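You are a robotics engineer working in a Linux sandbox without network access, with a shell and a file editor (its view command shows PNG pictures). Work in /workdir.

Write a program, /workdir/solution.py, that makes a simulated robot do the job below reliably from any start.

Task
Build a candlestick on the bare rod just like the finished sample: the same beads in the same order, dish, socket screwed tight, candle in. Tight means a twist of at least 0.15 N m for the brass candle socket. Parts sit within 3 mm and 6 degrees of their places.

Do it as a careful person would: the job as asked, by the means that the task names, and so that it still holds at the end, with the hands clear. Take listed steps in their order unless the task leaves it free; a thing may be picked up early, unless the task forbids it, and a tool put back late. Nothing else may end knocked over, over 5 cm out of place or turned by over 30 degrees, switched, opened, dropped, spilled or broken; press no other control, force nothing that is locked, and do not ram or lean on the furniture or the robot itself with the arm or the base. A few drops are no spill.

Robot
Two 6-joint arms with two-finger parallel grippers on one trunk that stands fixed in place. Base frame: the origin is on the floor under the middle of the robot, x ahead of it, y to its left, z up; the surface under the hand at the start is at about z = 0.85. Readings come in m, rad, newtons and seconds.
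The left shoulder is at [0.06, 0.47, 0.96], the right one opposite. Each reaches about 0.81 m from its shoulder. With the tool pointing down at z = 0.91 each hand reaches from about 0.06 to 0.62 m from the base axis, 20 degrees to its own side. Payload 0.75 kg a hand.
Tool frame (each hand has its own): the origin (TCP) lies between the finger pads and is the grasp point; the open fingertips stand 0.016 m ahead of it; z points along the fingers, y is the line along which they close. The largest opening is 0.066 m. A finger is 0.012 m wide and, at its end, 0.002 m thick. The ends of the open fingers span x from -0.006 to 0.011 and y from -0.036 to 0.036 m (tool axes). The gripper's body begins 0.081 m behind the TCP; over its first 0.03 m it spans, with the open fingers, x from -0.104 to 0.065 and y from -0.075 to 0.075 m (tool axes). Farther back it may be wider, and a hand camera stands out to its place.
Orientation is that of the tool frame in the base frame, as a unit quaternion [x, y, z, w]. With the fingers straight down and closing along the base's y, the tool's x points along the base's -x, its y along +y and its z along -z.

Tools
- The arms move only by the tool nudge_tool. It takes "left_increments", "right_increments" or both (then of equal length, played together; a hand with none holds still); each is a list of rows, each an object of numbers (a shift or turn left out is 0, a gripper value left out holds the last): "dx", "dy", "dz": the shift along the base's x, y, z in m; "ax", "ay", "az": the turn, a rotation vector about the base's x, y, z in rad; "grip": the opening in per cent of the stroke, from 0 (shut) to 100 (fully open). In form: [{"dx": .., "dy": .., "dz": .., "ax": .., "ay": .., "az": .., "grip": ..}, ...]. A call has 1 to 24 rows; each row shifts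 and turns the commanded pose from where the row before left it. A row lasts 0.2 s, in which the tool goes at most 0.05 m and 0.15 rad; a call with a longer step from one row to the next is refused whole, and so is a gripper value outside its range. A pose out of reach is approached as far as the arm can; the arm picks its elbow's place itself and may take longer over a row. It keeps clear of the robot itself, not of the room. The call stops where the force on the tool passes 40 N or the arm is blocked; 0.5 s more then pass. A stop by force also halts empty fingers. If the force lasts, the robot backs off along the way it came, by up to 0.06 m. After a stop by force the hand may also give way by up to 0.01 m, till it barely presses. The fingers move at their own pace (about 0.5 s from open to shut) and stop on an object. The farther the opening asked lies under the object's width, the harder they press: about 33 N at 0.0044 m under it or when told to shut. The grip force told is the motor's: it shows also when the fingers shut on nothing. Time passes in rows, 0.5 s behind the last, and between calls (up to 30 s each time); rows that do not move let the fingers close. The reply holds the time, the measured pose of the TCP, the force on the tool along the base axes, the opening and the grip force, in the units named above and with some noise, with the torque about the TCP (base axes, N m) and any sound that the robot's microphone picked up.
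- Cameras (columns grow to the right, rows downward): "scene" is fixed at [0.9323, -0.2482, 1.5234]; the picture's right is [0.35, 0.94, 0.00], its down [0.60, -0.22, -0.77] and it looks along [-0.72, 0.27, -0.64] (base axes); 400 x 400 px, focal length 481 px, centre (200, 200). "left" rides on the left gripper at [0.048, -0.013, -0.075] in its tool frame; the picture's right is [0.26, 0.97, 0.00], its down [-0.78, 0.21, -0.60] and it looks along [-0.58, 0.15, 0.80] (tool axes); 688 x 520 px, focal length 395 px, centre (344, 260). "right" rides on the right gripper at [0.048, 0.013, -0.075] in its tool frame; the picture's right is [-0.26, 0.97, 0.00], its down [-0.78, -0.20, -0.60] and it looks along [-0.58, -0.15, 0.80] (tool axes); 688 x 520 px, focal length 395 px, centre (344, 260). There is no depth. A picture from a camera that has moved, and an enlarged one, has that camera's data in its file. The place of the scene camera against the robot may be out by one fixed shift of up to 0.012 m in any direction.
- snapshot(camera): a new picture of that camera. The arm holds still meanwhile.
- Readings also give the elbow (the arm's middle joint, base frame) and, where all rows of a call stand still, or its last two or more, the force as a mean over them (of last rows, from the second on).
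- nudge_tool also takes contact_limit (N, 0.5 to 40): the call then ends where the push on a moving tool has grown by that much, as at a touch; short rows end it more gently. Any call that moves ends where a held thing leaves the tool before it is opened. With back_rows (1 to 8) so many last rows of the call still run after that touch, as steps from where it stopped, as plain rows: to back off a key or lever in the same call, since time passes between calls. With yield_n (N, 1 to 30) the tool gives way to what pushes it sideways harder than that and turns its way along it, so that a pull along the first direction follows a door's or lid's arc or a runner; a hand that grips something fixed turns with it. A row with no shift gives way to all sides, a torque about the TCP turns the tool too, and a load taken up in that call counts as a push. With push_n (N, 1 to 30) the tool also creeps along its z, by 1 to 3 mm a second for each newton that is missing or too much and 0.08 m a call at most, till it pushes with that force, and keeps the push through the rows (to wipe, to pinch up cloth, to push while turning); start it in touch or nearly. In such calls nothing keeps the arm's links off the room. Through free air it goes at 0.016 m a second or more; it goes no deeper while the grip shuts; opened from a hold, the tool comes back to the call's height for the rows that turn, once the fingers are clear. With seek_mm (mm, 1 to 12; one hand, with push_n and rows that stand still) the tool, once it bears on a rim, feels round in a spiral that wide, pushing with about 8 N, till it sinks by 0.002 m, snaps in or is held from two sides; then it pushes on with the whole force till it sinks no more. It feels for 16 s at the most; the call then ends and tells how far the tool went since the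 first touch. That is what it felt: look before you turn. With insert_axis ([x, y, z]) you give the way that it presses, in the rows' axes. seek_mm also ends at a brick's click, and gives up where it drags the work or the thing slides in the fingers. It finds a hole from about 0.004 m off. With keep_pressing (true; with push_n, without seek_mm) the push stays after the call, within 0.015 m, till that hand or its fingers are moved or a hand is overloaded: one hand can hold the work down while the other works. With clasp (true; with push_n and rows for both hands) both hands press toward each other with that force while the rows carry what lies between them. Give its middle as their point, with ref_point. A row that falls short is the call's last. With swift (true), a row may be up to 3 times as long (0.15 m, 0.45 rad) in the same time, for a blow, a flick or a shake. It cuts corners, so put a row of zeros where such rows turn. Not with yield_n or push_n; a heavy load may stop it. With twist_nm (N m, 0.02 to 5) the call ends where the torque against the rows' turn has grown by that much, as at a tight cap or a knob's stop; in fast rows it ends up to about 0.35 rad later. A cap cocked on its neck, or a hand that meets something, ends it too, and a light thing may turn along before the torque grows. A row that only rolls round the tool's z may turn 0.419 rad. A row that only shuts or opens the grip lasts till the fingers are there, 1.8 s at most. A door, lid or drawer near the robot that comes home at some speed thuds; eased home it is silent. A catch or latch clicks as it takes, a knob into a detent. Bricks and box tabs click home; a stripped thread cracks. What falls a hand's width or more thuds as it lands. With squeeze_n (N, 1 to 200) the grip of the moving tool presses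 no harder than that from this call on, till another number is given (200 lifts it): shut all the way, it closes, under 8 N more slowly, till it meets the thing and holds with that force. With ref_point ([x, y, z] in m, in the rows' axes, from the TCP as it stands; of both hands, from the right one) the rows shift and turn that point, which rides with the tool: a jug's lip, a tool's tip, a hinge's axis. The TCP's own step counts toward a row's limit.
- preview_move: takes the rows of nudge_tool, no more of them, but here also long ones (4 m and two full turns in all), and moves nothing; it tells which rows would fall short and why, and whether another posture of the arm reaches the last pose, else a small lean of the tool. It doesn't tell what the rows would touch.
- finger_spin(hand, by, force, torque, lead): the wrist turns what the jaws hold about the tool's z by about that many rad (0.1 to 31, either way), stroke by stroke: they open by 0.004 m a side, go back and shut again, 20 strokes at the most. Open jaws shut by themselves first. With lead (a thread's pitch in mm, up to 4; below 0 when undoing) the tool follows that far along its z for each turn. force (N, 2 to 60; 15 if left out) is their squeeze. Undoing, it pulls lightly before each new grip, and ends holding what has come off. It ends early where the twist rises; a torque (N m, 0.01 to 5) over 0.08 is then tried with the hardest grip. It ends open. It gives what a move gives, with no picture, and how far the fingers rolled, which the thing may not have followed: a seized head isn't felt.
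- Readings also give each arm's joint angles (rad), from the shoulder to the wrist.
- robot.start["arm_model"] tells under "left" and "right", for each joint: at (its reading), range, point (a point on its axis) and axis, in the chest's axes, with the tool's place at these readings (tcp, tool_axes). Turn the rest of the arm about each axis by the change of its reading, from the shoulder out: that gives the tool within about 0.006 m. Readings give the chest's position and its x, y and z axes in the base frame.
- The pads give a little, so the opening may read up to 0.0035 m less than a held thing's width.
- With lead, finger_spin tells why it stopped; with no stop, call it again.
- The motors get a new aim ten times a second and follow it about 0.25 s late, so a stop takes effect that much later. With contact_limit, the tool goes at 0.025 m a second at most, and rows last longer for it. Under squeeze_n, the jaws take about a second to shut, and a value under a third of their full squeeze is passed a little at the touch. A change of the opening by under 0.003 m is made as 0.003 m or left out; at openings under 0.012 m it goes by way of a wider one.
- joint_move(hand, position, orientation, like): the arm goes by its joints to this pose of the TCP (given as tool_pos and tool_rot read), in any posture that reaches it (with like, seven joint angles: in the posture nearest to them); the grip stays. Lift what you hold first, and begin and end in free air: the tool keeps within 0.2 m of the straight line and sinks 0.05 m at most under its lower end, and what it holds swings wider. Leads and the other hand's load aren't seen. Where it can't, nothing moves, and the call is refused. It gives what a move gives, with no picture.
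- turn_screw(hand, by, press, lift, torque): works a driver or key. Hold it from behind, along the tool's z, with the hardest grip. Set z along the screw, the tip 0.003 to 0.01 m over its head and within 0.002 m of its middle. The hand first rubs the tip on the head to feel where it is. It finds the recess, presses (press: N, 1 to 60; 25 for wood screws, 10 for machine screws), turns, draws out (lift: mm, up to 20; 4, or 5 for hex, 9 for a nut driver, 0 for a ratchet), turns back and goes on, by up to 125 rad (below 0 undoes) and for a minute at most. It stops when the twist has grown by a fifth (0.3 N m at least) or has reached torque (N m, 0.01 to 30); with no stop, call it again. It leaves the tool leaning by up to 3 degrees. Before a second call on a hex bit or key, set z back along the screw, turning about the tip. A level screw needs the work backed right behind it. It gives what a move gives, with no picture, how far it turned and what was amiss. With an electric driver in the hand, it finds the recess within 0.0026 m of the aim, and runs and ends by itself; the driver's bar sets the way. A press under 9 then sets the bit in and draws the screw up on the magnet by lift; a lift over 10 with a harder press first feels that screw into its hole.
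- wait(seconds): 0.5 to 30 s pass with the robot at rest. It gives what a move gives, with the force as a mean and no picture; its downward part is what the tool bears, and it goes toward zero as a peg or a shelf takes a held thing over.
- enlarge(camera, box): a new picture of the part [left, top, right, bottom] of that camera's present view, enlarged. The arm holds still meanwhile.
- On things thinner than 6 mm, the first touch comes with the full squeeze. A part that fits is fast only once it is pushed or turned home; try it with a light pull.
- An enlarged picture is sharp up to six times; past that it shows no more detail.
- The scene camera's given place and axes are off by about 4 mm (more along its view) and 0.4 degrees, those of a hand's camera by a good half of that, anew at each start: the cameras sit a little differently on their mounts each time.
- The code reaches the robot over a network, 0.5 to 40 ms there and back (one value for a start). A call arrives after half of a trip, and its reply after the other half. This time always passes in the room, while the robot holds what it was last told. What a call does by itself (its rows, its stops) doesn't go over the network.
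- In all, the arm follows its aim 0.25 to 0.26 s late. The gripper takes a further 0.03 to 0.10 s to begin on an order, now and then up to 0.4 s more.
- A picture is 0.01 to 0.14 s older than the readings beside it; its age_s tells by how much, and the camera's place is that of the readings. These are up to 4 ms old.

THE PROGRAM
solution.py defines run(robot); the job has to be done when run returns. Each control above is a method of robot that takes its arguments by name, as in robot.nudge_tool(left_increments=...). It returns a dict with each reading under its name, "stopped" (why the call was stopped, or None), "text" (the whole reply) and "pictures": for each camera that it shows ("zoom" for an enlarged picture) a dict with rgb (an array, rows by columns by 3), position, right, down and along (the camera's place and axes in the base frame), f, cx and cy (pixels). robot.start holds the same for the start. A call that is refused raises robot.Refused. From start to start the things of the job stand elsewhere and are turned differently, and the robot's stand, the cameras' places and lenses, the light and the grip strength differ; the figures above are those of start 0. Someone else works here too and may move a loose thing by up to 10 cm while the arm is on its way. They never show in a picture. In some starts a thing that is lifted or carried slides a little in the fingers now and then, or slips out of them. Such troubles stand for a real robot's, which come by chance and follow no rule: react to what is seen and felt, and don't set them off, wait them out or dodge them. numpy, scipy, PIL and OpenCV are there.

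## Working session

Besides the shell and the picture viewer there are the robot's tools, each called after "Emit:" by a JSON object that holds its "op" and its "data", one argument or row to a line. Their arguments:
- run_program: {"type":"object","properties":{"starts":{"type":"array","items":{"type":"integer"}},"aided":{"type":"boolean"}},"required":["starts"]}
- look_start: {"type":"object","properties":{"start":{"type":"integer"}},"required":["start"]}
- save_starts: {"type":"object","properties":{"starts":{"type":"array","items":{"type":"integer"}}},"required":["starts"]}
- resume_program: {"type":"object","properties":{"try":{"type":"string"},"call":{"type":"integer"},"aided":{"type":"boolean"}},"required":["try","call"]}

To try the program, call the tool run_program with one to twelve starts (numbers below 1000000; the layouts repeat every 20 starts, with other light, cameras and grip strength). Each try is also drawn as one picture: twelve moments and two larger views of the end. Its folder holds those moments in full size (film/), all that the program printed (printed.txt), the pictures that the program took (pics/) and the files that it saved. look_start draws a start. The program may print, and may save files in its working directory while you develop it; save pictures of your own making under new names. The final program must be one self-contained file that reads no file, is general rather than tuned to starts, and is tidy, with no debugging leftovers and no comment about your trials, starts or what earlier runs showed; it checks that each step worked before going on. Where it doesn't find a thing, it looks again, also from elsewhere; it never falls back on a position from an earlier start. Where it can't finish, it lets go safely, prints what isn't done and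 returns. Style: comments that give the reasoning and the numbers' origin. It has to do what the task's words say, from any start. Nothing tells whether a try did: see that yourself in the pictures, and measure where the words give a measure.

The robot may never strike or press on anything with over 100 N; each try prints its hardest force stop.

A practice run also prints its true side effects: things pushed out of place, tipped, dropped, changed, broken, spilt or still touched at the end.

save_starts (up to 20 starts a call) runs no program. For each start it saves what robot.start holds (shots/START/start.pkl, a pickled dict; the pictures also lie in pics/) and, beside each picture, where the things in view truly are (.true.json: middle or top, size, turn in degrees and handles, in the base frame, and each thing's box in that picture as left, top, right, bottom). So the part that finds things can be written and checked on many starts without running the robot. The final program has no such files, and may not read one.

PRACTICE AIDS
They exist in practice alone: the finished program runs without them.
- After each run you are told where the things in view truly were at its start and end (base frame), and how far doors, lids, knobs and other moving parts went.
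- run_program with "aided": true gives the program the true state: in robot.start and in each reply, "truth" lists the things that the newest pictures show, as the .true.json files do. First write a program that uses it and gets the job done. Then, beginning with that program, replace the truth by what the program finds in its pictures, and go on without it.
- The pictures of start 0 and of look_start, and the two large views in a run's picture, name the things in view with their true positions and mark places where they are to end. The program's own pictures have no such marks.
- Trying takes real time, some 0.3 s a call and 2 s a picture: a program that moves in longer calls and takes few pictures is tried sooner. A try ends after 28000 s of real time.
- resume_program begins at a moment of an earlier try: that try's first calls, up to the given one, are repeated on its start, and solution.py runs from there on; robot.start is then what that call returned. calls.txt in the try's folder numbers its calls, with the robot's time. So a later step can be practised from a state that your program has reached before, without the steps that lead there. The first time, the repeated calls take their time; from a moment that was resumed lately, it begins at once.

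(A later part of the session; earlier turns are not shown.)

```bash
cd /workdir && sed -n 1,480p src/p6_job.py
```

```text
# ----------------------------------------------------------------------------------------
# The job.
# ----------------------------------------------------------------------------------------

# Out of the fixed camera's way, with the fingertips higher than the sample.
PARK = {"left": np.array([0.21, 0.36, 1.14, -0.4, 0]), "right": np.array([0.23, -0.38, 1.14, 0.4, 0])}
FINGER_FRONT = 0.0093           # the fingertips reach this far along the tool's x
PINCH = np.array([0.004, 0, TIP - 0.007])       # the middle of where the fingers bear on a part
# Yaws that are tried, against the arm's own heading: at the candlestick, and among the things on the table.
SWINGS, TURNS = np.arange(-1.35, 1.36, 0.15), np.arange(-3, 3.01, 0.1)
# A grip is named by the hand's tilt when the part is upright. The first suits best; more tilt
# reaches farther. A toppled candle or socket needs the hand nearly level, or has to be turned round first.
GRIPS = (0.6, 0.45, 0.3, 0.7, 0.8)
TOPPLED_GRIPS = (1.1, 1.25, 1.4, 1.55, 1.9, 2.2, -1.0, -1.3)
STEEP_GRIPS = (0.15, 0, -0.15, -0.3)        # only to get a part out from between tall things
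TURNING_GRIPS = (2.4, 2.5, 2.6, 2.7)        # for a part that is upside down: the hand leans back as far as it can
TIGHT = 0.15                    # N m, as the task asks
# The foot turns along at about that twist, so one hand holds it down (N). The other presses only to
# follow the thread, since that uses up its fingers' hold (11 to 18 N); alone it has to press more.
FOOT_PRESS, THREAD_PRESS, LONE_PRESS = 12, 2.5, 4
FOOT_JAWS = 0.05                # two fingertips this far apart keep the foot from spinning about them
SHOVE, SHOVE_JAWS = 0.045, 0.012    # a part is pushed this far to get a finger past it, and cradled by this opening
BODY = 0.081                    # the gripper's body begins this far behind the TCP

# A way to take a thing off the table; its shape tells where the fingers close on it.
Take = collections.namedtuple("Take", "merit pose arm grip shape")


def hold_offset(shape, tilt):
    """Where the TCP lies from an upright part's middle: ahead and up.

    The fingers meet a round part on an upright line, and cover most of it when their lowest
    corner lies on that line. They keep 1.8 mm over the table.
    """
    x = FINGER_FRONT * np.clip(tilt / 0.5, 0, 1)
    lowest = TIP * np.cos(tilt) + FINGER_FRONT * np.maximum(np.sin(tilt), 0)
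    return x * np.cos(tilt) - TIP * np.sin(tilt), lowest + max(0.0018, shape.grip - 0.007) - shape.height / 2


def holding(shape, centre, yaw, tilt):
    """The poses in which the hand holds an upright part whose middle is at `centre`."""
    yaw, tilt = np.broadcast_arrays(yaw, tilt)
    ahead, up = hold_offset(shape, tilt)
    x, y = ahead * np.cos(yaw) - shape.aside * np.sin(yaw), ahead * np.sin(yaw) + shape.aside * np.cos(yaw)
    return np.stack([centre[0] + x, centre[1] + y, centre[2] + up, yaw, tilt], -1)


def grasps(arm, thing, grip, shape):
    """The poses in which an arm could take a thing off the table with this grip."""
    if thing.upright():
        return holding(shape, thing.centre, arm.heading(thing.centre) + TURNS, grip)
    if thing.axis is DOWN:
        mirrored = thing.centre + (shape.height - 2 * shape.grip) * UP      # the same place on the part is taken
        return holding(shape, mirrored, arm.heading(thing.centre) + TURNS, grip - np.pi)
    poses = []
    for axis, sense in itertools.product([thing.axis, -thing.axis][:1 + shape.reversible], (1, -1)):
        lean = angle(axis, UP)
        if thing.kind in BEADS and lean < 1.7:      # set down within 0.45 rad of upright, a bead rights itself
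            lean = min(lean, 1.25)
        yaw, tilt = arm.facing(thing.centre, np.arctan2(sense * axis[1], sense * axis[0])), grip - sense * lean
        middle = thing.centre + (shape.grip - shape.height / 2) * axis
        poses.append(np.r_[middle - tool_axes(yaw, tilt) @ PINCH, yaw, tilt])
    return np.array(poses)


def moved(poses, back=0.0, up=0.0, away=0.0):
    """Poses drawn back along the fingers, lifted, and drawn away on the level."""
    poses = np.array(poses, float)
    yaw, tilt = poses[..., 3], poses[..., 4]
    level = away + back * np.sin(tilt)
    poses[..., :3] += np.stack([-level * np.cos(yaw), -level * np.sin(yaw), up + back * np.cos(tilt)], -1)
    return poses


def over_table(poses):
    """How far the gripper's body stays over the table: its camera on one side, its block on the other."""
    corners = np.array([[0.065, 0, -0.068], [-0.104, 0, -BODY]])
    return poses[:, 2] + np.min(tool_axes(poses[:, 3], poses[:, 4])[:, 2] @ corners.T, axis=1) - TABLE


def place_and_axes(pose):
    return pose[:3], tool_axes(pose[3], pose[4])


def hover_gap(shape, tilt):
    """The gap under a held part at which both cameras see the rod's tip 8 mm clear of it."""
    ahead, up = hold_offset(shape, tilt)
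    x, _, z = CAMERA_PLACE["left"]
    behind, above = x * np.cos(tilt) - z * np.sin(tilt) - ahead, up - x * np.sin(tilt) - z * np.cos(tilt)
    r, height = shape.profile.T
    hidden = np.max((above - height) * behind / (behind - r)) - above - shape.height / 2
    hidden_from_afar = np.max(0.85 * r - height) - shape.height / 2     # as seen from 40 degrees above
    return 0.008 + max(hidden, hidden_from_afar)


def at_socket(centre, yaw, tilt):
    """The poses for screwing: no table is in the way, so tilted fingers can reach up to 5 mm deeper."""
    return moved(holding(SHAPES["socket"], centre, yaw, tilt), away=-0.001 - 0.004 * min(tilt / 0.6, 1))


def with_tips_at(x, y, z, yaws, tilt):
    """The poses in which the fingertips' lowest edge lies at a place."""
    x, y, z, yaws, tilts = np.broadcast_arrays(x, y, z, yaws, tilt)
    return np.c_[np.c_[x, y, z] - tool_axes(yaws, tilts) @ [FINGER_FRONT, 0, TIP], yaws, tilts]


def on_foot(centre, yaws):
    """The poses in which the fingertips rest on the foot, midway between its rim and the lowest bead.

    At a tilt of 0.95 the gripper's body passes the dish, and its camera the table, by over 15 mm.
    """
    return with_tips_at(centre[0] - 0.035 * np.cos(yaws), centre[1] - 0.035 * np.sin(yaws), TABLE + 0.019, yaws, 0.95)


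def best_of(takes, at_goal):
    """The take that does best at both ends of the way, or None; `at_goal` gives its merit at the far one."""
    takes = [take._replace(merit=take.merit + at_goal(take.arm, take.grip, take.shape)) for take in takes]
    return max((take for take in takes if take.merit > -np.inf), key=lambda take: take.merit, default=None)


def name_of(kind):
    return kind + " bead" if kind in BEADS else kind


def jaw_width(shape):
    """The opening in which a part has 10 mm on each side, as far as the hand opens."""
    return min(OPEN, shape.width + 0.02)


def holds(arm, shape):
    """Whether the opening suits the part; it may read 3.5 mm less than the part's width."""
    return -0.005 < arm.width - shape.width < 0.002


class Gauge:
    """Tells from the wrist's readings how hard the socket resists.

    They hold the joints' friction, which is the same at the same place of each stroke.
    """

    NOISE = 0.028               # N m, the scatter of readings while nothing resists
    BEARING, PROOF = 0.02, TIGHT + 0.01     # the friction itself is known to about 0.01 N m

    def __init__(self):
        self.readings = []      # of the present stroke: the angle in it, and the reading
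        self.idle = []          # the same, from strokes in which nothing resisted

    def twist(self):
        """The twist that is sure: the best mean of a run of readings, less three times its noise."""
        if not self.idle:
            return 0
        twists = [reading - np.mean([idle for at, idle in self.idle if abs(at - place) < 0.5])
                  for place, reading in self.readings]
        self.twists = twists  #DEV
        return max(np.mean(twists[i:j]) - 3 * self.NOISE / np.sqrt(j - i)
                   for i, j in itertools.combinations(range(len(twists) + 1), 2))


class Job:
    def __init__(self, robot):
        self.robot, self.room = robot, Room(robot)
        self.arms = self.room.arms
        self.parked = []
        self.to_do = ["beads", "dish", "socket", "candle"]
        self.failures = 0       # how often a held part has failed to go on
        self.twist = None       # the least that the socket has been tightened with

    # --- getting about

    def move(self, arm, goal):
        """Goes over the rod if possible, since the candlestick may be moved while the hand is on its way.

        At 0.12 m/s the arm strays by up to 8 mm; a narrower way is taken slowly, and only if there is no other.
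        """
        below = TIP + 0.01 if arm.load is None else 0.008 + np.max(-(arm.load.points() @ arm.R.T)[:, 2])
        for least, floor in itertools.product((0.008, 0.003), (ROD_TOP + below, TABLE + 0.09)):
            way = find_way(arm, arm.pose(), goal, cloud_of(arm), self.room.obstacles(), floor, least)
            if way is not None:
                self.parked = [other for other in self.parked if other is not arm]
                return travel(arm, way, step=3 * least)
            log("   no way over", floor, least)  #DEV
        raise Setback("there is no free way")

    def go(self, arm, goal):
        if arm.other is not self.room.steadier:
            self.park(arm.other)
        self.move(arm, goal)

    def park(self, arm):
        if arm not in self.parked:
            self.move(arm, PARK[arm.name])
            self.parked.append(arm)

    def clear_view(self):
        """Nothing is known yet, so the hands rise over everything before they draw back."""
        for arm in self.arms:
            here = arm.pose()
            travel(arm, [here, np.r_[here[:2], 1.15, here[3:]], PARK[arm.name]])
        self.parked = list(self.arms)

    def free_poses(self, arm, z, swing, tilt):
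        """Poses at a height with room all round; `swing` is the hand's yaw against the arm's."""
        places = grid(np.arange(0.16, 0.5, 0.02), np.arange(-0.44, 0.45, 0.02), [z])
        poses = np.c_[places, arm.heading(places) + swing, np.full(len(places), tilt)]
        poses = poses[reach_margin(arm, poses) > 0.015]
        return poses[clearance(arm, poses, hand_points(OPEN), self.room.obstacles()) > 0.035]

    # --- looking

    def views(self):
        """Views of the table, ever more troublesome: the fixed camera's, then the hands' from above."""
        yield self.room.overview()
        for arm in self.arms:
            self.park(arm)
        yield self.room.overview()
        unseen = grid(np.arange(0.2, 0.65, 0.03), np.arange(-0.55, 0.56, 0.03), [TABLE])
        for arm, swing in itertools.product(self.arms, (0, 0.7, -0.7)):
            poses = self.free_poses(arm, SAMPLE_TOP + 0.035, swing, 0.15)
            if len(poses):
                seen, distance = arm.would_see(poses, unseen)
                best = np.argmax(np.sum(seen / distance, axis=1))
                unseen = unseen[~seen[best] | (distance[best] > 0.4)]
                self.go(arm, poses[best])
                yield arm.look()

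    def find_foot(self, level, other):
        for view in self.views():
            foot = self.room.find_foot(view, level, other)
            if foot:
                return foot
        raise GiveUp("a candlestick can't be found")

    def survey(self):
        self.room.sample = self.find_foot(STACK_TOP, None)
        self.room.foot = self.find_foot(FOOT_TOP, self.room.sample)
        self.room.survey()

    def locate(self, kind, loose=False):
        """Finds where a part has got to: True on the candlestick (unless it is known to be `loose`), else False."""
        if not loose and any(self.room.shows_seated(arm.look(), kind) for arm in self.arms if arm not in self.parked):
            return True
        doubtful = []           # these count only if no view shows anything better
        for count, view in enumerate(self.views()):
            if not loose and self.room.shows_seated(view, kind):
                return True
            if count and self.room.find_part(view, kind, fallen=True):      # in the first, a hand may hide it
                if self.room.knows(kind):
                    return False
                doubtful.append(self.room.things.pop(kind))
        if not doubtful:
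            raise GiveUp("the %s can't be found" % name_of(kind))
        self.room.things[kind] = max(doubtful, key=lambda thing: thing.merit)
        return False

    def learn_errors(self, arm):
        """Looks at the beads from poses that differ in every joint, to find the arm's errors."""
        been = []
        for z, swing, tilt in ((1.08, 0, 0), (1.06, -0.7, 0.3), (0.98, -0.5, 0.6), (1.06, 0.1, 0.6),
                               (0.99, 0.7, 0.3), (0.98, 0.3, 0)):
            poses = self.free_poses(arm, z, swing, tilt)
            beads = [thing.centre for thing in self.room.things.values() if thing.kind in BEADS]
            seen, distance = arm.would_see(poses, np.array(beads))
            merit = np.sqrt(np.sum(seen * np.minimum(1, 0.2 / distance), axis=1))
            for pose in been:
                merit -= 0.5 * np.exp(-np.sum((poses - pose)[:, :2] ** 2, axis=1) / 0.1 ** 2)
            been.append(poses[np.argmax(merit)])
            self.go(arm, been[-1])
            view = arm.look()
            self.room.observe(view, BEADS)
            self.room.find_cups(view)
            self.room.find_block(view)
            log("cal", arm.name, been[-1] * 1e3, "miss", np.median(MISS.get(arm.name, 0)).round(2), arm.errors[:6] * 1e3)  #DEV
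        arm.calibrated = self.room.scene.calibrated = True

    def read_order(self, foot):
        """The beads on a candlestick, read from the side by the nearer hand."""
        points = np.array([np.r_[foot.centre[:2], z] for z in np.linspace(FOOT_TOP, STACK_TOP, 8)])
        arm = min(self.arms, key=lambda arm: flat(arm.shoulder - foot.centre))
        for swing in (0, 0.4, -0.4):
            poses = np.vstack([self.free_poses(arm, z, swing, 0.65) for z in (0.98, 1.01)])
            seen, distance = arm.would_see(poses, points)
            self.go(arm, poses[np.argmax(seen.sum(axis=1) - 10 * np.abs(distance.mean(axis=1) - 0.22))])
            order = read_beads(arm.look(), foot.centre)
            log("order", order)  #DEV
            if order:
                return order
        raise Setback("the order of the beads can't be read")

    # --- choosing arm and posture

    def best_pose(self, arm, stages, cloud, others, least_reach):
        """Of some moves, each given by its stages, the merit and first pose of that with the most room."""
        reach = np.min([reach_margin(arm, stage) for stage in stages], axis=0)
        gap = np.where(reach > least_reach, 1.0, 0.0)
        for stage in stages:
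            left = gap > 0.003      # that much room covers the calibration's error
            if left.any():
                gap[left] = np.minimum(gap[left], clearance(arm, stage[left], cloud, others))
        swing = np.abs(stages[0][:, 3] - arm.heading(stages[0]))
        # 15 mm of room and 30 mm of spare reach are plenty.
        merit = np.minimum(gap / 0.015, 1) + 0.5 * np.minimum(reach / 0.03, 1) - 0.2 * swing
        merit[gap <= 0.003] = -np.inf
        return merit.max(), stages[0][np.argmax(merit)]

    def at_table(self, thing, arm, grip, shape):
        """The merit and the pose with which an arm can take a thing, or set it down."""
        poses = grasps(arm, thing, grip, shape)
        poses = poses[over_table(poses) > 0.013]
        if not len(poses):
            return -np.inf, None
        stages = [moved(poses, back=back) for back in (0, 0.015, 0.03, 0.05)] + [moved(poses, up=0.04)]
        return self.best_pose(arm, stages, hand_points(jaw_width(shape)), self.room.obstacles(without=thing), 0.006)

    def at_rod(self, arm, kind, grip):
        """The merit and the pose from which an arm can put a part on the candlestick."""
        room, shape = self.room, SHAPES[kind]
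        if not -0.1 < grip < 1.7:
            return -np.inf, None
        poses = holding(shape, room.top() + shape.height / 2 * UP, arm.heading(room.top()) + SWINGS, grip)
        low = moved(poses, up=-self.depth_for(kind, grip))
        stages = [moved(poses, up=hover_gap(shape, grip) + 0.005), low, moved(low, away=0.05)]
        return self.best_pose(arm, stages, hand_points(jaw_width(shape)), room.obstacles(without=room.foot), 0.01)

    def depth_for(self, kind, grip):
        """How far below the top the hand takes a part: to its seat, or till the rod nears the palm."""
        shape = SHAPES[kind]
        seat = self.room.top()[2] - self.room.seat(kind)[2] + shape.height / 2
        # A level hand has the rod beside its palm, but its camera hangs toward the table.
        palm = (BODY - 0.012) / np.cos(grip) if grip < 0.9 else 0.05
        return min(seat, palm + hold_offset(shape, grip)[1] + shape.height / 2)

    def takes(self, thing, relay=False):
        """The ways to take a thing off the table; one that has failed on it counts less, and twice not at all."""
        grips = GRIPS + (STEEP_GRIPS * relay if thing.upright() else TOPPLED_GRIPS)
        grips = TURNING_GRIPS if thing.axis is DOWN else grips
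        shapes = [thing.shape] + DISH_BY_WALL * (relay and thing.kind == "dish" and thing.upright())
        for way in itertools.product(self.arms, grips, shapes):
            (merit, pose), (_, grip, shape), failed = self.at_table(thing, *way), way, thing.tried.count(way)
            if merit > -np.inf and failed < 2:
                yield Take(merit - abs(grip - GRIPS[0]) - 0.5 * (abs(shape.side) + failed), pose, *way)

    def free_places(self, kind, lean=0.0, lift=0.0):
        """Where a part could be let go: between the places at which things have stood, central ones first."""
        shape = SHAPES[kind]
        places = grid(np.arange(0.2, 0.6, 0.025), np.arange(-0.4, 0.4, 0.025), [TABLE + 0.005])
        places = places[[self.room.inland(place) > 0.005 for place in places]]
        gaps = gap_to(places[:, None], self.room.obstacles(without=self.room.things.get(kind)))
        gaps -= np.hypot(*shape.profile.T).max() if lean else shape.radius
        places = places[gaps > np.clip(np.percentile(gaps, 94), 0.008, 0.025)]      # 25 mm unless the table is crowded
        return [Thing(kind, np.r_[x, y, shape.rest(axis) + lift], axis)
                for x, y, _ in sorted(places, key=lambda place: abs(place[1]) + 0.5 * place[0])
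                for axis in (leaning(lean)[::2] if lean else [UP])]

    def relay(self, kind, at_rod):
        """Puts a part where an arm that reaches the candlestick can take it; a bead is stood up as well."""
        thing = self.room.things.pop(kind)
        takes, options = list(self.takes(thing, relay=True)), []
        for place in self.free_places(kind, 0 if thing.upright() or kind in BEADS else np.pi / 2) if takes else []:
            first = best_of(takes, lambda *way: self.at_table(place, *way)[0])
            second = first and best_of(self.takes(place), at_rod)
            options += [(first.merit + second.merit, place, first)] if second else []
            if len(options) == 12:
                break
        self.room.things[kind] = thing
        if not options:
            return self.get_out(thing)
        _, place, take = max(options, key=lambda option: option[0])
        log("relay", kind, place.centre * 1e3, take.grip, take.shape.side)  #DEV
        self.pick_up(thing, take)
        self.set_down(take.arm, place, self.at_table(place, *take[2:])[1])

    def get_out(self, thing):
        """Brings a part into the open. One that is upside down ends upright, or on its side if it rolls."""
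        # With a turning grip, 0.1 rad more make it drop 8 mm farther.
        take = best_of(self.takes(thing, relay=True), lambda _, grip, __: -4 * grip * (thing.axis is DOWN))
        if take is None:
            return self.shove(thing)
        log("get out", thing.kind, take.grip)  #DEV
        self.pick_up(thing, take)
        self.put_away(take.arm)

    def shoves(self, thing):
        """The ways to push a part toward more room: merit, arm, first pose, and the fingertips' shift."""
        room, cloud, others = self.room, hand_points(SHOVE_JAWS), self.room.obstacles(without=thing)
        for way, arm, tilt in itertools.product(leaning(np.pi / 2), self.arms, (0, 0.3, 0.6)):
            gaps = gap_to(thing.points() + np.linspace(0, SHOVE, 6)[:, None, None] * way, others)
            inland = room.inland(thing.centre + SHOVE * way) > min(room.inland(thing.centre), 0)
            behind = thing.centre - (thing.cylinder()[2] + 0.015) * way
            shift = (np.min((thing.points() - behind) @ way) + SHOVE) * way
            poses = with_tips_at(*behind[:2], TABLE + 0.005, arm.heading(behind) + TURNS, tilt)
            poses = poses[clearance(arm, poses, cloud, [thing.cylinder()]) > 0.003]
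            if len(poses) and inland and gaps.min() > min(gaps[0], 0.003) - 0.003:
                stages = [moved(poses, back=back) for back in (0, 0.025, 0.05)]
                stages += [poses + share * np.r_[shift, 0, 0] for share in (0.25, 0.5, 0.75, 1)]
                merit, pose = self.best_pose(arm, stages, cloud, others, 0.006)
                yield merit + 2 * min(gaps[-1] / 0.02, 1), arm, pose, shift

    def shove(self, thing):
        """Pushes a part that no hand can take, at 20 mm a second so that it doesn't roll on."""
        merit, arm, pose, shift = max(self.shoves(thing), key=lambda way: way[0], default=[-np.inf] * 4)
        if merit == -np.inf:    # it may be something else that looks like it, so the search goes on elsewhere
            self.room.missed += 2 * [self.room.things.pop(thing.kind)]
            raise Setback("no hand can get at the %s" % name_of(thing.kind))
        log("shove", thing.kind, arm.name, pose * 1e3, shift * 1e3, "merit %.2f" % merit)  #DEV
        self.come_to(thing, arm, pose)
        arm.grip(SHOVE_JAWS)
        for back in (0.02, 0):
            self.reach_to(arm, moved(pose, back=back), 0.002)
        del self.room.things[thing.kind]
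        arm.straight(arm.p + shift, step=0.004)
        arm.straight(*place_and_axes(moved(arm.pose(), back=0.05)), step=0.01)

    # --- picking up and setting down

    def reach_to(self, arm, pose, leeway):
        """Moves straight to a pose, and makes sure that nothing has held the hand back."""
        arm.straight(*place_and_axes(pose), step=0.008)
        arm.settle(*place_and_axes(pose), leeway, height=leeway)
        if np.linalg.norm(arm.p - pose[:3]) > leeway + 0.003:
            raise Setback("something is in the hand's way")

    def come_to(self, thing, arm, planned):
        """Brings a hand to 50 mm short of its pose at a part, and sees from there that the part is as thought."""
        kind = thing.kind
        self.go(arm, moved(planned, back=0.05))
        view = arm.look()
        fits = self.room.observe(view, LOOSE)
        log("pick", kind, arm.name, "yaw %.2f tilt %.2f" % tuple(planned[3:]), thing.centre * 1e3, kind in fits and ((fits[kind].centre - thing.centre) * 1e3, round(fits[kind].merit, 2)), len(fits), "miss", np.median(MISS[arm.name]).round(2))  #DEV
        # If the hand has missed it here before, and yet it has been seen here clearly, that has to do.
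        vouched = thing.merit > 0.85 and any(flat(other.centre - thing.centre) < 0.005 for other in self.room.missed)
        if kind not in fits and not vouched:
            self.room.missed.append(self.room.things.pop(kind))
        if thing.unsure and not vouched and not (thing.upright() and kind in fits and fits[kind].merit > 0.8):
            self.room.find_part(view, kind, fallen=True, area=near(thing.centre, 0.1))
        if self.room.things.get(kind) is not thing:
            raise Setback("it isn't where it was")
        if self.room.check() > 0.008 or self.room.things.get(kind) is not thing:
            raise Setback("things have been moved")

    def pick_up(self, thing, take):
        kind, (_, planned, arm, grip, shape) = thing.kind, take
        thing.tried.append((arm, grip, shape))
        self.come_to(thing, arm, planned)
        arm.grip(jaw_width(shape))
        goal = min(grasps(arm, thing, grip, shape), key=lambda pose: np.abs(pose - planned)[3:].sum())
        for back, leeway in ((0.03, 0.002), (0.006, 0.0015), (0, 0.001)):
            self.reach_to(arm, moved(goal, back=back), leeway)
        arm.grip(0, squeeze_n=15)
        arm.rest()
        log("   width %.1f" % (arm.width * 1e3), "of %.1f" % (shape.width * 1e3), (arm.p - goal[:3]) * 1e3)  #DEV
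        del self.room.things[kind]
        if not holds(arm, shape):
            raise Setback("the fingers missed it")
        x, _, z = arm.R.T @ (thing.centre - arm.p)      # the closing fingers have drawn it to their middle
        arm.load = Thing(kind, (x, -shape.aside, z), tool_axes(0, grip).T @ UP)
        arm.load.shape = shape
        arm.straight(arm.p + 0.04 * UP, step=0.01)

    def fetch(self, kind):
        """Takes a part from the table; returns the arm that holds it."""
        at_rod = functools.cache(lambda arm, grip, _: self.at_rod(arm, kind, grip)[0])
        for _ in range(4):
            thing = self.room.things[kind]
            take = best_of(self.takes(thing), at_rod)
            if take and (thing.upright() or kind not in BEADS):     # a toppled bead hides its hole
                self.pick_up(thing, take)
                return take.arm
            if thing.axis is DOWN:
                self.get_out(thing)
            else:
                self.relay(kind, at_rod)
            self.locate(kind, loose=True)       # it may have rocked or rolled
        raise Setback("it is out of reach")

    def set_down(self, arm, place, pose):
        self.go(arm, moved(pose, up=0.04))
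        if place.kind in ("candle", "socket"):  # tall parts have to come down straight
            with contextlib.suppress(Setback):
```

```bash
cd /workdir && sed -n 480,940p src/p6_job.py; cat src/p7_run.py src/p0_head.py
```

```text
            with contextlib.suppress(Setback):
                self.see_load(arm)
        axis = place.axis * np.sign(place.axis @ arm.R @ arm.load.axis)
        for gap in (0.015, 0.004):
            self.carry(arm, place.centre + gap * UP, axis, leeway=0.002)
        arm.sink(arm.p[2] - self.carrying(arm, place.centre, axis)[0][2] + 0.001)
        x, y, _ = arm.p + arm.R @ arm.load.centre
        self.room.things[place.kind] = Thing(place.kind, (x, y, place.centre[2]), place.axis)
        self.let_go(arm, back=0.05)

    def put_away(self, arm):
        """Sets the load down wherever there is most room for it, from as low as the gripper's body allows."""
        load, grip = arm.load, arm.grip_tilt()
        if load.shape.rolls:
            lean = 0 if -0.5 < grip < 0.85 else np.pi / 2
        elif grip > 2:          # it can't be turned all the way, but tips upright from 7 degrees past its edge
            lean = np.arctan2(load.shape.radius, load.shape.height / 2) - 0.12
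        else:                   # the table rights a flat part that has swung in the fingers
            lean, grip = 0, np.clip(grip, -0.3, 0.8)
            load.axis = tool_axes(0, grip).T @ UP
        for lift in np.arange(0, 0.06, 0.004):
            places = self.free_places(load.kind, lean, lift)
            options = [(*self.at_table(place, arm, grip, load.shape), place) for place in places]
            merit, pose, place = max(options, key=lambda option: option[0], default=(-np.inf, None, None))
            if merit > -np.inf:
                log("put away", load.kind, place.centre * 1e3, "lean %.2f lift %.3f" % (lean, lift), pose[3:], "merit %.2f" % merit)  #DEV
                return self.set_down(arm, place, pose)
        raise Setback("there is no room to put it down")

    def let_go(self, arm, **retreat):
        arm.grip(jaw_width(arm.load.shape))
        arm.load = None
        arm.straight(*place_and_axes(moved(arm.pose(), **retreat)), step=0.01)

    # --- putting on the rod

    def fit_load(self, arm, view, shift=0.006, lean=0.12, swing=0.0):
        """The held part's pose in a view, if it has swung by about `swing` round the line between the fingertips."""
        if view.camera is arm:      # the fingers hide none of it from their own camera
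            view.free[:] = 1
        centre = PINCH + about(1, swing) @ (arm.load.centre - PINCH)
        axis = about(1, swing) @ arm.load.axis
        return fit_part(view, arm.load.kind, arm.p + arm.R @ centre, arm.R @ axis, shift, lean, shift)

    def see_load(self, arm):
        """Measures how the part sits in the fingers; returns the view and the fit."""
        view = arm.look()
        if not holds(arm, arm.load.shape):
            raise Setback("it has slipped out")
        fit = self.fit_load(arm, view)
        if fit.support < 0.7:       # it may have slid or swung farther, but a wide search also suits by chance
            wides = [self.fit_load(arm, view, 0.015, 0.4, swing) for swing in (0, 0.5, -0.5, 1, -1, 1.5, -1.5)]
            wide = max(wides, key=lambda wide: wide.support - 0.15 * (wide is not wides[0]))
            fit = wide if wide.support > fit.support + 0.2 else fit
        log("   load sup %.2f" % fit.support, (arm.R.T @ (fit.centre - arm.p) - arm.load.centre) * 1e3, "lean %.3f" % angle(arm.R.T @ fit.axis, arm.load.axis))  #DEV
        if fit.support < 0.5:
            raise Setback("it can't be made out in the fingers")
        arm.load.centre, arm.load.axis = arm.R.T @ (fit.centre - arm.p), arm.R.T @ fit.axis
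        return view, fit

    def aim(self, arm):
        """Measures the held part against the candlestick's top; returns where that is for this arm, or None.

        Each camera sees both, so its own errors drop out; one supplies the depth that the other lacks.
        """
        room, load = self.room, arm.load
        view, part = self.see_load(arm)
        view.block(arm.p + load.points() @ arm.R.T, 3)
        pairs = [(part, room.fit_top(view, room.top()))]
        top = pairs[0][1].centre if pairs[0][1].support > 0.55 else room.top()
        both = np.vstack([column(*top[:2], 0.03, part.centre[2] + 0.03, FOOT_TOP), arm.p + load.points() @ arm.R.T])
        view = room.hide_arms(room.scene.look_at(both))
        part = self.fit_load(arm, view, 0.002, 0.03)
        view.block(arm.p + load.points() @ arm.R.T, 3)
        pairs.append((part, room.fit_top(view, top)))
        for a, b in pairs: log("   part sup %.2f seen %.2f" % (a.support, a.seen), "top sup %.2f seen %.2f" % (b.support, b.seen), (b.centre - room.top()) * 1e3, np.sqrt(np.diag(b.doubt))[:3] * 1e3, "d", (a.centre - b.centre) * 1e3)  #DEV
        held = pairs[0][0].centre
        pairs = [(a, b) for a, b in pairs if min(a.support, b.support) > 0.55 and b.seen > 0.25]
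        if not any(b.seen > 0.33 for _, b in pairs):
            return None
        # Where it was last seen counts too, as good to 2 mm: the candle hides the socket from the hand.
        top = held - fuse([a.centre - b.centre for a, b in pairs] + [held - room.top()],
                          [(a.doubt + b.doubt)[:3, :3] for a, b in pairs] + [0.002 ** 2 * np.eye(3)])
        log("   top", (top - room.top()) * 1e3)  #DEV
        room.foot.centre[:2] = top[:2]
        return top

    def check_foot(self):
        room = self.room
        foot = room.follow_foot(room.overview(), room.foot, room.level(), room.sample)
        if flat(foot.centre - room.foot.centre) > 0.008:
            raise Lost("the candlestick has been moved")

    def sight(self, arm, over):
        """Aims with the load's middle at `over`, or farther back and aside where hand and load hide the top.

        From there the top lies well inside the hand's picture, and clear of the widest load.
        """
        for aside in ((0, 0), (-0.04, 0.035), (-0.04, -0.035)):
            here, place = arm.pose(), over + about(2, arm.pose()[3]) @ np.r_[aside, 0]
            if any(aside):
                self.check_foot()
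                way = between([here, np.r_[self.carrying(arm, place)[0], here[3:]]], 0.012)
                gaps = clearance(arm, way, cloud_of(arm), self.room.obstacles(without=self.room.foot))
                log("   aside", aside, "gap %.3f reach %.3f" % (gaps.min(), reach_margin(arm, way).min()))  #DEV
                if min(gaps.min(), reach_margin(arm, way).min()) < 0.008:
                    continue
            self.carry(arm, place, leeway=0.003)
            top = self.aim(arm)
            if top is not None:
                return top
        raise Lost("the candlestick isn't where it was")

    def carrying(self, arm, centre, axis=UP):
        """The tool's pose at which its load has this middle and axis."""
        R = turn(np.cross(arm.R @ arm.load.axis, axis)) @ arm.R
        return centre - R @ arm.load.centre, R

    def carry(self, arm, centre, axis=UP, leeway=None):
        """Brings the load's middle straight to a place; returns how far it stays above."""
        p, R = self.carrying(arm, centre, axis)
        if arm.joints_for(p, R)[1] < 0.004:     # a load that has swung in the fingers can ask for more reach
            raise Setback("the arm is too short for this grip")
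        arm.straight(p, R, step=0.004)
        if leeway:
            arm.settle(p, R, leeway, height=leeway)
        if not holds(arm, arm.load.shape):
            raise Setback("it has slipped out")
        return arm.p[2] - p[2]

    def enter(self, arm, touching, depth):
        """Lowers the load from just over the place at which it touches; tells whether it goes in.

        The joints stick and slip by a millimetre or two. A part that comes down beside its
        hole rests there lightly, and drops in as it is slid toward the middle.
        """
        for gap in (0.016, 0.007):
            self.carry(arm, touching + gap * UP)
        p, R = self.carrying(arm, touching)
        arm.line_up(p, R)
        log("   lined up", (arm.p - p) * 1e3)  #DEV
        for step in range(6):
            if step % 2:
                arm.adjust((p - arm.p) * [1, 1, 0], np.zeros(3), upright=0.1, shoulder=False)
            else:
                arm.sink(np.clip(arm.p[2] - p[2], 0, 0.02) + (0.005 if step == 0 else 0.003))
            log("   enter", step, (arm.p - p) * 1e3)  #DEV
            if arm.p[2] < p[2] - depth:
                return True
        return False

    def lower(self, arm, touching, last):
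        """Takes a load that has gone in down to the depth `last`, or till it sticks."""
        for depth in np.linspace(0.005, last, int((last - 0.005) / 0.018) + 2)[1:]:
            lag = self.carry(arm, touching - depth * UP)
            log("   depth %.0f lag %.1f" % (depth * 1e3, lag * 1e3), arm.force)  #DEV
            if lag > 0.008:
                break

    def confirm_on(self, arm, touching, depth):
        """Looks whether the load is that deep: caught on the top, it slides or swings in the fingers instead."""
        fit = self.see_load(arm)[1]
        log("   on sup %.2f" % fit.support, (fit.centre - touching) * 1e3, "lean %.3f" % angle(fit.axis, UP))  #DEV
        if fit.centre[2] > touching[2] - depth or flat(fit.centre - touching) > 0.012 or angle(fit.axis, UP) > 0.3:
            raise Setback("it hasn't gone on")

    def mount(self, arm):
        """Puts the load on the rod, or into the socket, and lets go."""
        room, shape, kind, grip = self.room, arm.load.shape, arm.load.kind, arm.grip_tilt()
        half, gap = shape.height / 2 * UP, hover_gap(shape, grip) * UP
        merit, pose = self.at_rod(arm, kind, grip)
        if merit == -np.inf or shape.side:
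            self.put_away(arm)
            raise Setback("it can't be put on with this grip")
        self.go(arm, pose)
        # If two tries fail, the cameras err: it feels about, first along their line of sight.
        for aside in ((0, 0), (0, 0), (1, 0), (-1, 0), (0, 1), (0, -1)):
            touching = self.sight(arm, room.top() + half + gap) + half + about(2, pose[3]) @ np.r_[aside, 0] * 0.0025
            if self.enter(arm, touching, 0.0025 if kind == "socket" else 0.003):
                break
        else:
            raise Setback("it doesn't go on")
        self.check_foot()       # it would have sunk just as well if the candlestick had been taken from under it
        if kind == "socket":
            self.start_thread(arm, touching)
        else:
            self.lower(arm, touching, self.depth_for(kind, grip) - 0.002)
            self.confirm_on(arm, touching, 0.005)
        if kind == "candle":
            arm.sink(0.004)
            arm.press(7)
            log("   candle", (arm.p + arm.R @ arm.load.centre - touching) * 1e3, arm.force)  #DEV
            arm.press(0)
        self.let_go(arm, away=0.05)

    # --- screwing

    def swing_range(self, arm, centre, tilt, start=0.0):
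        """The swings to which the hand can go round the socket, to either side of the swing `start`."""
        ends, cloud = [], hand_points(jaw_width(SHAPES["socket"]))
        for side in (1, -1):
            swings = start + side * np.arange(0, 2.9, 0.1)
            poses = at_socket(centre, arm.heading(centre) + swings, tilt)
            gaps = clearance(arm, poses, cloud, self.room.obstacles(without=self.room.foot))
            free = (reach_margin(arm, poses) > 0.015) & (gaps > 0.015) & (np.abs(swings) < 1.45)
            ends.append(swings[max(np.cumprod(free).sum() - 1, 0)])
        return ends

    def go_round(self, arm, centre, tilt, swing):
        """Takes the open hand round the socket's axis."""
        turned = wrap(arm.heading(centre) + swing - arm.pose()[3])
        poses = at_socket(centre, arm.pose()[3] + np.linspace(0, turned, int(abs(turned) / 0.14) + 2)[1:], tilt)
        arm.through(poses[:, :3], tool_axes(poses[:, 3], poses[:, 4]))

    def stroke(self, arm, centre, angles):
        """The joint angles that turn the hand clockwise by these angles about an upright axis.

        They are played as they are. Steering by the readings would fight the thread, and
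        tip or lift the candlestick. An upright hand only rolls, so that no other joint jolts it.
        """
        R = about(2, -angles)
        plan = np.unwrap(arm.read_joints(centre + R @ (arm.p - centre), R @ arm.R), axis=0)
        return plan if abs(arm.pose()[4]) > 0.07 else np.outer(angles, np.eye(6)[5])

    def start_thread(self, arm, touching):
        """A first part of a turn, so that the socket is caught before it is let go."""
        centre = arm.p + arm.R @ arm.load.centre
        swing = arm.pose()[3] - arm.heading(centre)
        span = swing - self.swing_range(arm, centre, arm.pose()[4], swing)[1]
        plan = self.stroke(arm, centre, np.arange(0, max(span, 0.1) + 0.05, 0.1))
        arm.press(THREAD_PRESS)
        arm.follow(plan[1:] - plan[0], 0.003, bound=True)
        self.confirm_on(arm, touching, 0.002)
        arm.press(0)
        self.room.socket_level = SOCKET_LOOSE

    def see_socket(self, arm, guess):
        """Measures where the socket is on the rod, in a narrow search and a wide one."""
        view = arm.look()
        fits = [fit_part(view, "socket", guess, UP, (off, off, off / 2), 0.006, 1.5 * off) for off in (0.003, 0.008)]
        fit = max(fits, key=lambda fit: fit.support)
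        log("  socket sup %.2f seen %.2f" % (fit.support, fit.seen), (fit.centre - guess) * 1e3, fit.centre * 1e3)  #DEV
        if fit.support < 0.55:
            raise Lost("the socket isn't where it was")
        self.room.foot.centre[:2] = fit.centre[:2]
        self.room.socket_level = np.clip(fit.centre[2] - SHAPES["socket"].height / 2, SOCKET_HOME, SOCKET_LOOSE)
        return fit.centre

    def turn_socket(self, arm, centre, span, step, gauge, enough=np.inf):
        """One stroke, with a reading after each step, till the twist is `enough`; tells whether it came to bear.

        Fingers that slip round the socket soon roll off it, and would drag it along.
        """
        angles = np.linspace(0, span, 3 * round(span / step) + 1)     # three rows a step
        plan, width = self.stroke(arm, centre, angles), arm.width
        gauge.readings = []
        row = []  #DEV
        for at in range(3, len(plan), 3):
            arm.follow(plan[at - 2:at + 1] - plan[at - 3], step / 100, bound=True)
            gauge.readings.append((angles[at], arm.twist))
            slipping = arm.width < width - 0.0006       # the reading moves in steps of up to 0.4 mm
            gauge.twist(); row.append((100 * (gauge.twists[-1] if gauge.idle else arm.twist), arm.force[2]))  #DEV
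            if slipping or gauge.twist() > enough:
                break
        log("  twist/Fz", " | ".join(" ".join("%.0f" % x for x in c) for c in zip(*row)), "sure %.3f" % gauge.twist(), "slipping" * bool(slipping))  #DEV
        self.st("  end", arm, centre, arm.pose()[4])  #DEV
        return slipping or gauge.twist() > gauge.BEARING

    def tighten(self, arm, centre, tilt, first, last):
        """Turns stroke by stroke till two of them prove the socket tight; returns its place, and the surest twist."""
        room, shape, gauge = self.room, SHAPES["socket"], Gauge()
        self.go_round(arm, centre, tilt, first)
        home = centre = self.see_socket(arm, centre)
        self.turn_socket(arm, centre, first - last, 0.3, gauge)     # open fingers show the joints' own friction
        twists = []             # of the strokes since it began to bear
        for _ in range(int(50 / (first - last)) + 12):              # six turns are 38 rad; the rest is for slip
            if not twists:
                gauge.idle += gauge.readings
            self.go_round(arm, centre, tilt, first)
            centre = self.see_socket(arm, centre)
            low = room.socket_level < SOCKET_HOME + 0.0018          # the camera's height is good to about 1 mm
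            # The calibration's error, 2 mm at most, drags the work one way at each stroke, so the hand aims back.
            centre = centre + np.clip(0.3 * (home - centre), -0.002, 0.002) * [1, 1, 0]
            arm.settle(*place_and_axes(at_socket(centre, arm.heading(centre) + first, tilt)), height=0.0015)
            arm.grip(0, squeeze_n=200)
            if not holds(arm, shape):
                raise Setback("the fingers missed the socket")
            in_hand = arm.R.T @ (centre - arm.p)
            if not (twists and room.steadier):
                arm.press(THREAD_PRESS if room.steadier else LONE_PRESS)
            if twists:          # short, slow strokes with many readings, and all of the fingers' hold for the twist
                bears = self.turn_socket(arm, centre, min(0.5, first - last), 0.04, gauge, gauge.PROOF)
            else:
                enough = gauge.BEARING if low else np.inf
                bears = self.turn_socket(arm, centre, first - last, 0.3, gauge, enough) and low
            centre = np.r_[(arm.p + arm.R @ in_hand)[:2], centre[2]]
            if arm.push:
                arm.press(0)
            arm.grip(jaw_width(shape))
            twists = twists + [gauge.twist()] if bears else []
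            # It is tight 0.5 rad after it begins to bear. Weak fingers slip, and need four to six grips for
            # that; they go on to ten unless they are dragging the candlestick along.
            grips = 7 if flat(centre - home) > 0.01 else 10
            if sum(twist > gauge.PROOF for twist in twists) == 2 or len(twists) >= grips:
                return centre, max(twists)
        raise Setback("the socket doesn't come to bear")

    def steady(self, arm):
        """Has a hand hold the foot down, if it can get at it."""
        room = self.room
        poses = on_foot(room.foot.centre, arm.heading(room.foot.centre) + SWINGS)
        stages = [moved(poses, back=back) for back in (0, 0.03, 0.06)]
        merit, pose = self.best_pose(arm, stages, hand_points(FOOT_JAWS), room.obstacles(without=room.foot), 0.006)
        log("steady", arm.name, "merit %.2f swing %.2f" % (merit, pose[3] - arm.heading(pose)))  #DEV
        if merit == -np.inf:
            return
        self.go(arm, moved(pose, back=0.06))
        arm.grip(FOOT_JAWS)
        if room.check() > 0.008:
            raise Setback("things have been moved")
        for back in (0.02, 0):
            self.reach_to(arm, moved(pose, back=back, up=0.005), 0.002)
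        arm.sink(arm.p[2] - pose[2] + 0.001)
        log("   touch", (arm.p - pose[:3]) * 1e3, arm.force)  #DEV
        arm.press(FOOT_PRESS)
        log("   pressed", (arm.p - pose[:3]) * 1e3, arm.force); self.st("   ", arm, room.seat("socket"), 0)  #DEV
        if np.linalg.norm(arm.p - pose[:3]) > 0.009:    # beside the foot they would sink by 19 mm
            raise Setback("the fingers missed the foot")
        room.steadier = arm

    def screwing_posture(self, arms):
        """The arm and tilt that give the longest stroke, and its ends. An upright hand turns most truly."""
        postures = [(arm, tilt, self.swing_range(arm, self.room.seat("socket"), tilt))
                    for arm in arms for tilt in np.arange(0, 0.8, 0.15)]
        return max(postures, key=lambda posture: np.ptp(posture[2]) - 1.5 * posture[1])

    def screw(self):
        """One hand holds the foot while the other screws the socket home."""
        room, shape = self.room, SHAPES["socket"]
        arm = self.screwing_posture(self.arms)[0]
        self.steady(arm.other)
        _, tilt, (first, last) = self.screwing_posture([arm])
        log("screw", arm.name, "tilt %.2f" % tilt, "%.1f %.1f" % (first, last))  #DEV
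        if first - last < 0.4:
            raise GiveUp("no hand can turn the socket")
        centre, retreat = room.seat("socket"), {"away": 0.04} if tilt > 0.4 else {"back": 0.04}
        self.go(arm, moved(at_socket(centre, arm.heading(centre), tilt), **retreat))
        arm.grip(jaw_width(shape))
        centre = self.see_socket(arm, centre)
        self.reach_to(arm, at_socket(centre, arm.heading(centre), tilt), 0.002)
        centre, twist = self.tighten(arm, centre, tilt, first, last)
        self.see_socket(arm, centre)
        arm.straight(*place_and_axes(moved(arm.pose(), **retreat)), step=0.01)
        if room.steadier:
            log("   steadier", room.steadier.p * 1e3, room.steadier.force)  #DEV
            self.back_off(room.steadier)
        log("SCREWED %.3f level %.1f" % (twist, (room.socket_level - SOCKET_HOME) * 1e3))  #DEV
        if room.socket_level > SOCKET_HOME + 0.0018:
            raise Setback("the socket doesn't go down")
        # The sure twist lies up to 0.05 N m under the true one, so less than this can't be tight.
        if twist < TIGHT - 0.05:
            raise Setback("the socket doesn't get tight")
        room.socket_level, self.twist = SOCKET_HOME, twist

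    # --- the steps, and what to do when one fails

    def holder(self):
        return next((arm for arm in self.arms if arm.load), None)

    def back_off(self, arm):
        """Gets a hand clear from wherever it has been left."""
        if arm is self.room.steadier:           # the other hand is above it, and goes first
            self.park(arm.other)
            self.room.steadier = None
        arm.rest()
        if arm.push:
            arm.press(0)
        at_rod = flat(arm.p - self.room.foot.centre) < 0.035 if self.room.foot else False
        if arm.load and holds(arm, arm.load.shape):
            lowest = np.min((arm.p + arm.load.points() @ arm.R.T)[:, 2])
            lift = (self.room.top()[2] if at_rod else TABLE + 0.02) + 0.015 - lowest
            if lift > 0:
                arm.straight(arm.p + lift * UP, step=0.005)
            return
        arm.load = None
        arm.grip(min(OPEN, arm.width + 0.02) if arm.width > 0.005 else 0.04)
        if at_rod or arm.p[2] < TABLE + 0.05:
            level = at_rod and (arm.pose()[4] > 0.4 or arm.p[2] < ROD_TOP)
            arm.straight(*place_and_axes(moved(arm.pose(), **{"away" if level else "back": 0.05})), step=0.01)

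    def clear_hands(self):
        for arm in sorted(self.arms, key=lambda arm: arm is self.room.steadier):
            for _ in range(3 * (arm not in self.parked)):
                with contextlib.suppress(Setback):
                    self.back_off(arm)
                    break

    def persist(self, step, *arguments, tries=3):
        """Does a step, and begins it anew after a setback."""
        lost = False
        for _ in range(tries):
            try:
                if lost:
                    self.room.foot = self.find_foot(self.room.level(), self.room.sample)
                return step(*arguments)
            except Setback as setback:
                log("SETBACK", step.__name__, arguments[:1], setback, self.robot.n)  #DEV
                print("Setback: %s." % setback)
                reason, lost = str(setback), isinstance(setback, Lost)
                self.clear_hands()
        raise GiveUp(reason)

    def put_on(self, kind):
        """Brings a part to its place from wherever it is, and sees that it sits there."""
        room = self.room
        room.check()
        if self.holder():
            self.failures += 1
            if self.failures % 3 == 0:          # a new grip may do better
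                self.put_away(self.holder())
        if self.holder() or room.knows(kind) or not self.locate(kind, loose=kind in room.things):
            room.built = [other for other in room.built if other != kind]
            self.mount(self.holder() or self.fetch(kind))
            if not self.locate(kind):
                raise Setback("it has fallen off")
        if kind not in room.built:
            room.built.append(kind)
        if kind == "socket":
            self.screw()
        log("DONE", kind, self.robot.n, self.robot.clock)  #DEV

    def build(self):
        self.persist(self.clear_view)
        self.persist(self.survey)
        for arm in self.arms[::-1]:
            self.persist(self.learn_errors, arm)
        self.persist(self.survey)
        log("cups", *[cup.centre[:2] * 1e3 for cup in self.room.cups])  #DEV
        self.to_do = self.persist(self.read_order, self.room.sample) + self.to_do[1:]
        for kind in self.to_do:                 # a part that isn't known can't be kept clear of
            if not self.room.knows(kind):
                self.persist(self.locate, kind, True)
        while self.to_do:
            self.persist(self.put_on, self.to_do[0], tries=12)
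            print("The %s is in place." % name_of(self.to_do.pop(0)))

    def wind_up(self):
        """Puts down what is still held, and takes the hands out of the way."""
        for arm in sorted(self.arms, key=lambda arm: arm.load is None):
            with contextlib.suppress(GiveUp):
                if arm.load:
                    self.persist(self.put_away, arm)
            with contextlib.suppress(GiveUp):
                self.persist(self.park, arm)


def run(robot):
    job = Job(robot)
    try:
        job.build()
    except Exception as reason:         # whatever has gone wrong, the hands have to come clear
        import traceback; log(traceback.format_exc())  #DEV
        print("Stopped: %s. Not done: %s." % (reason, ", ".join(map(name_of, job.to_do))))
        job.clear_hands()
    job.wind_up()
    if job.twist and job.twist >= TIGHT:
        print("The socket is tight: at least %.3f N m." % job.twist)
    elif job.twist:
        print("Not confirmed: the socket is as tight as the fingers can turn it; only %.3f N m are sure." % job.twist)
"""Builds a candlestick like the sample: beads, dish, socket screwed tight, candle.

1. The fixed camera finds the things on the table, by colour and by their fitted outlines.
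2. The arms' readings are off by more than a bead's hole allows. So each hand looks at the
   beads from several postures, and the errors of both arms and all cameras are solved for.
3. A hand camera reads the order of the beads from the sample.
4. Each part is looked at again, picked up, measured in the fingers against the rod's tip,
   lowered on, and then seen to sit in its place.
5. One hand holds the foot down while the other screws the socket on in strokes, till the
   wrist's readings prove the twist.

A step that fails is begun anew from a fresh look, with the part wherever it has got to.
Lengths are in m, angles in rad and forces in N, unless said otherwise.
"""
```

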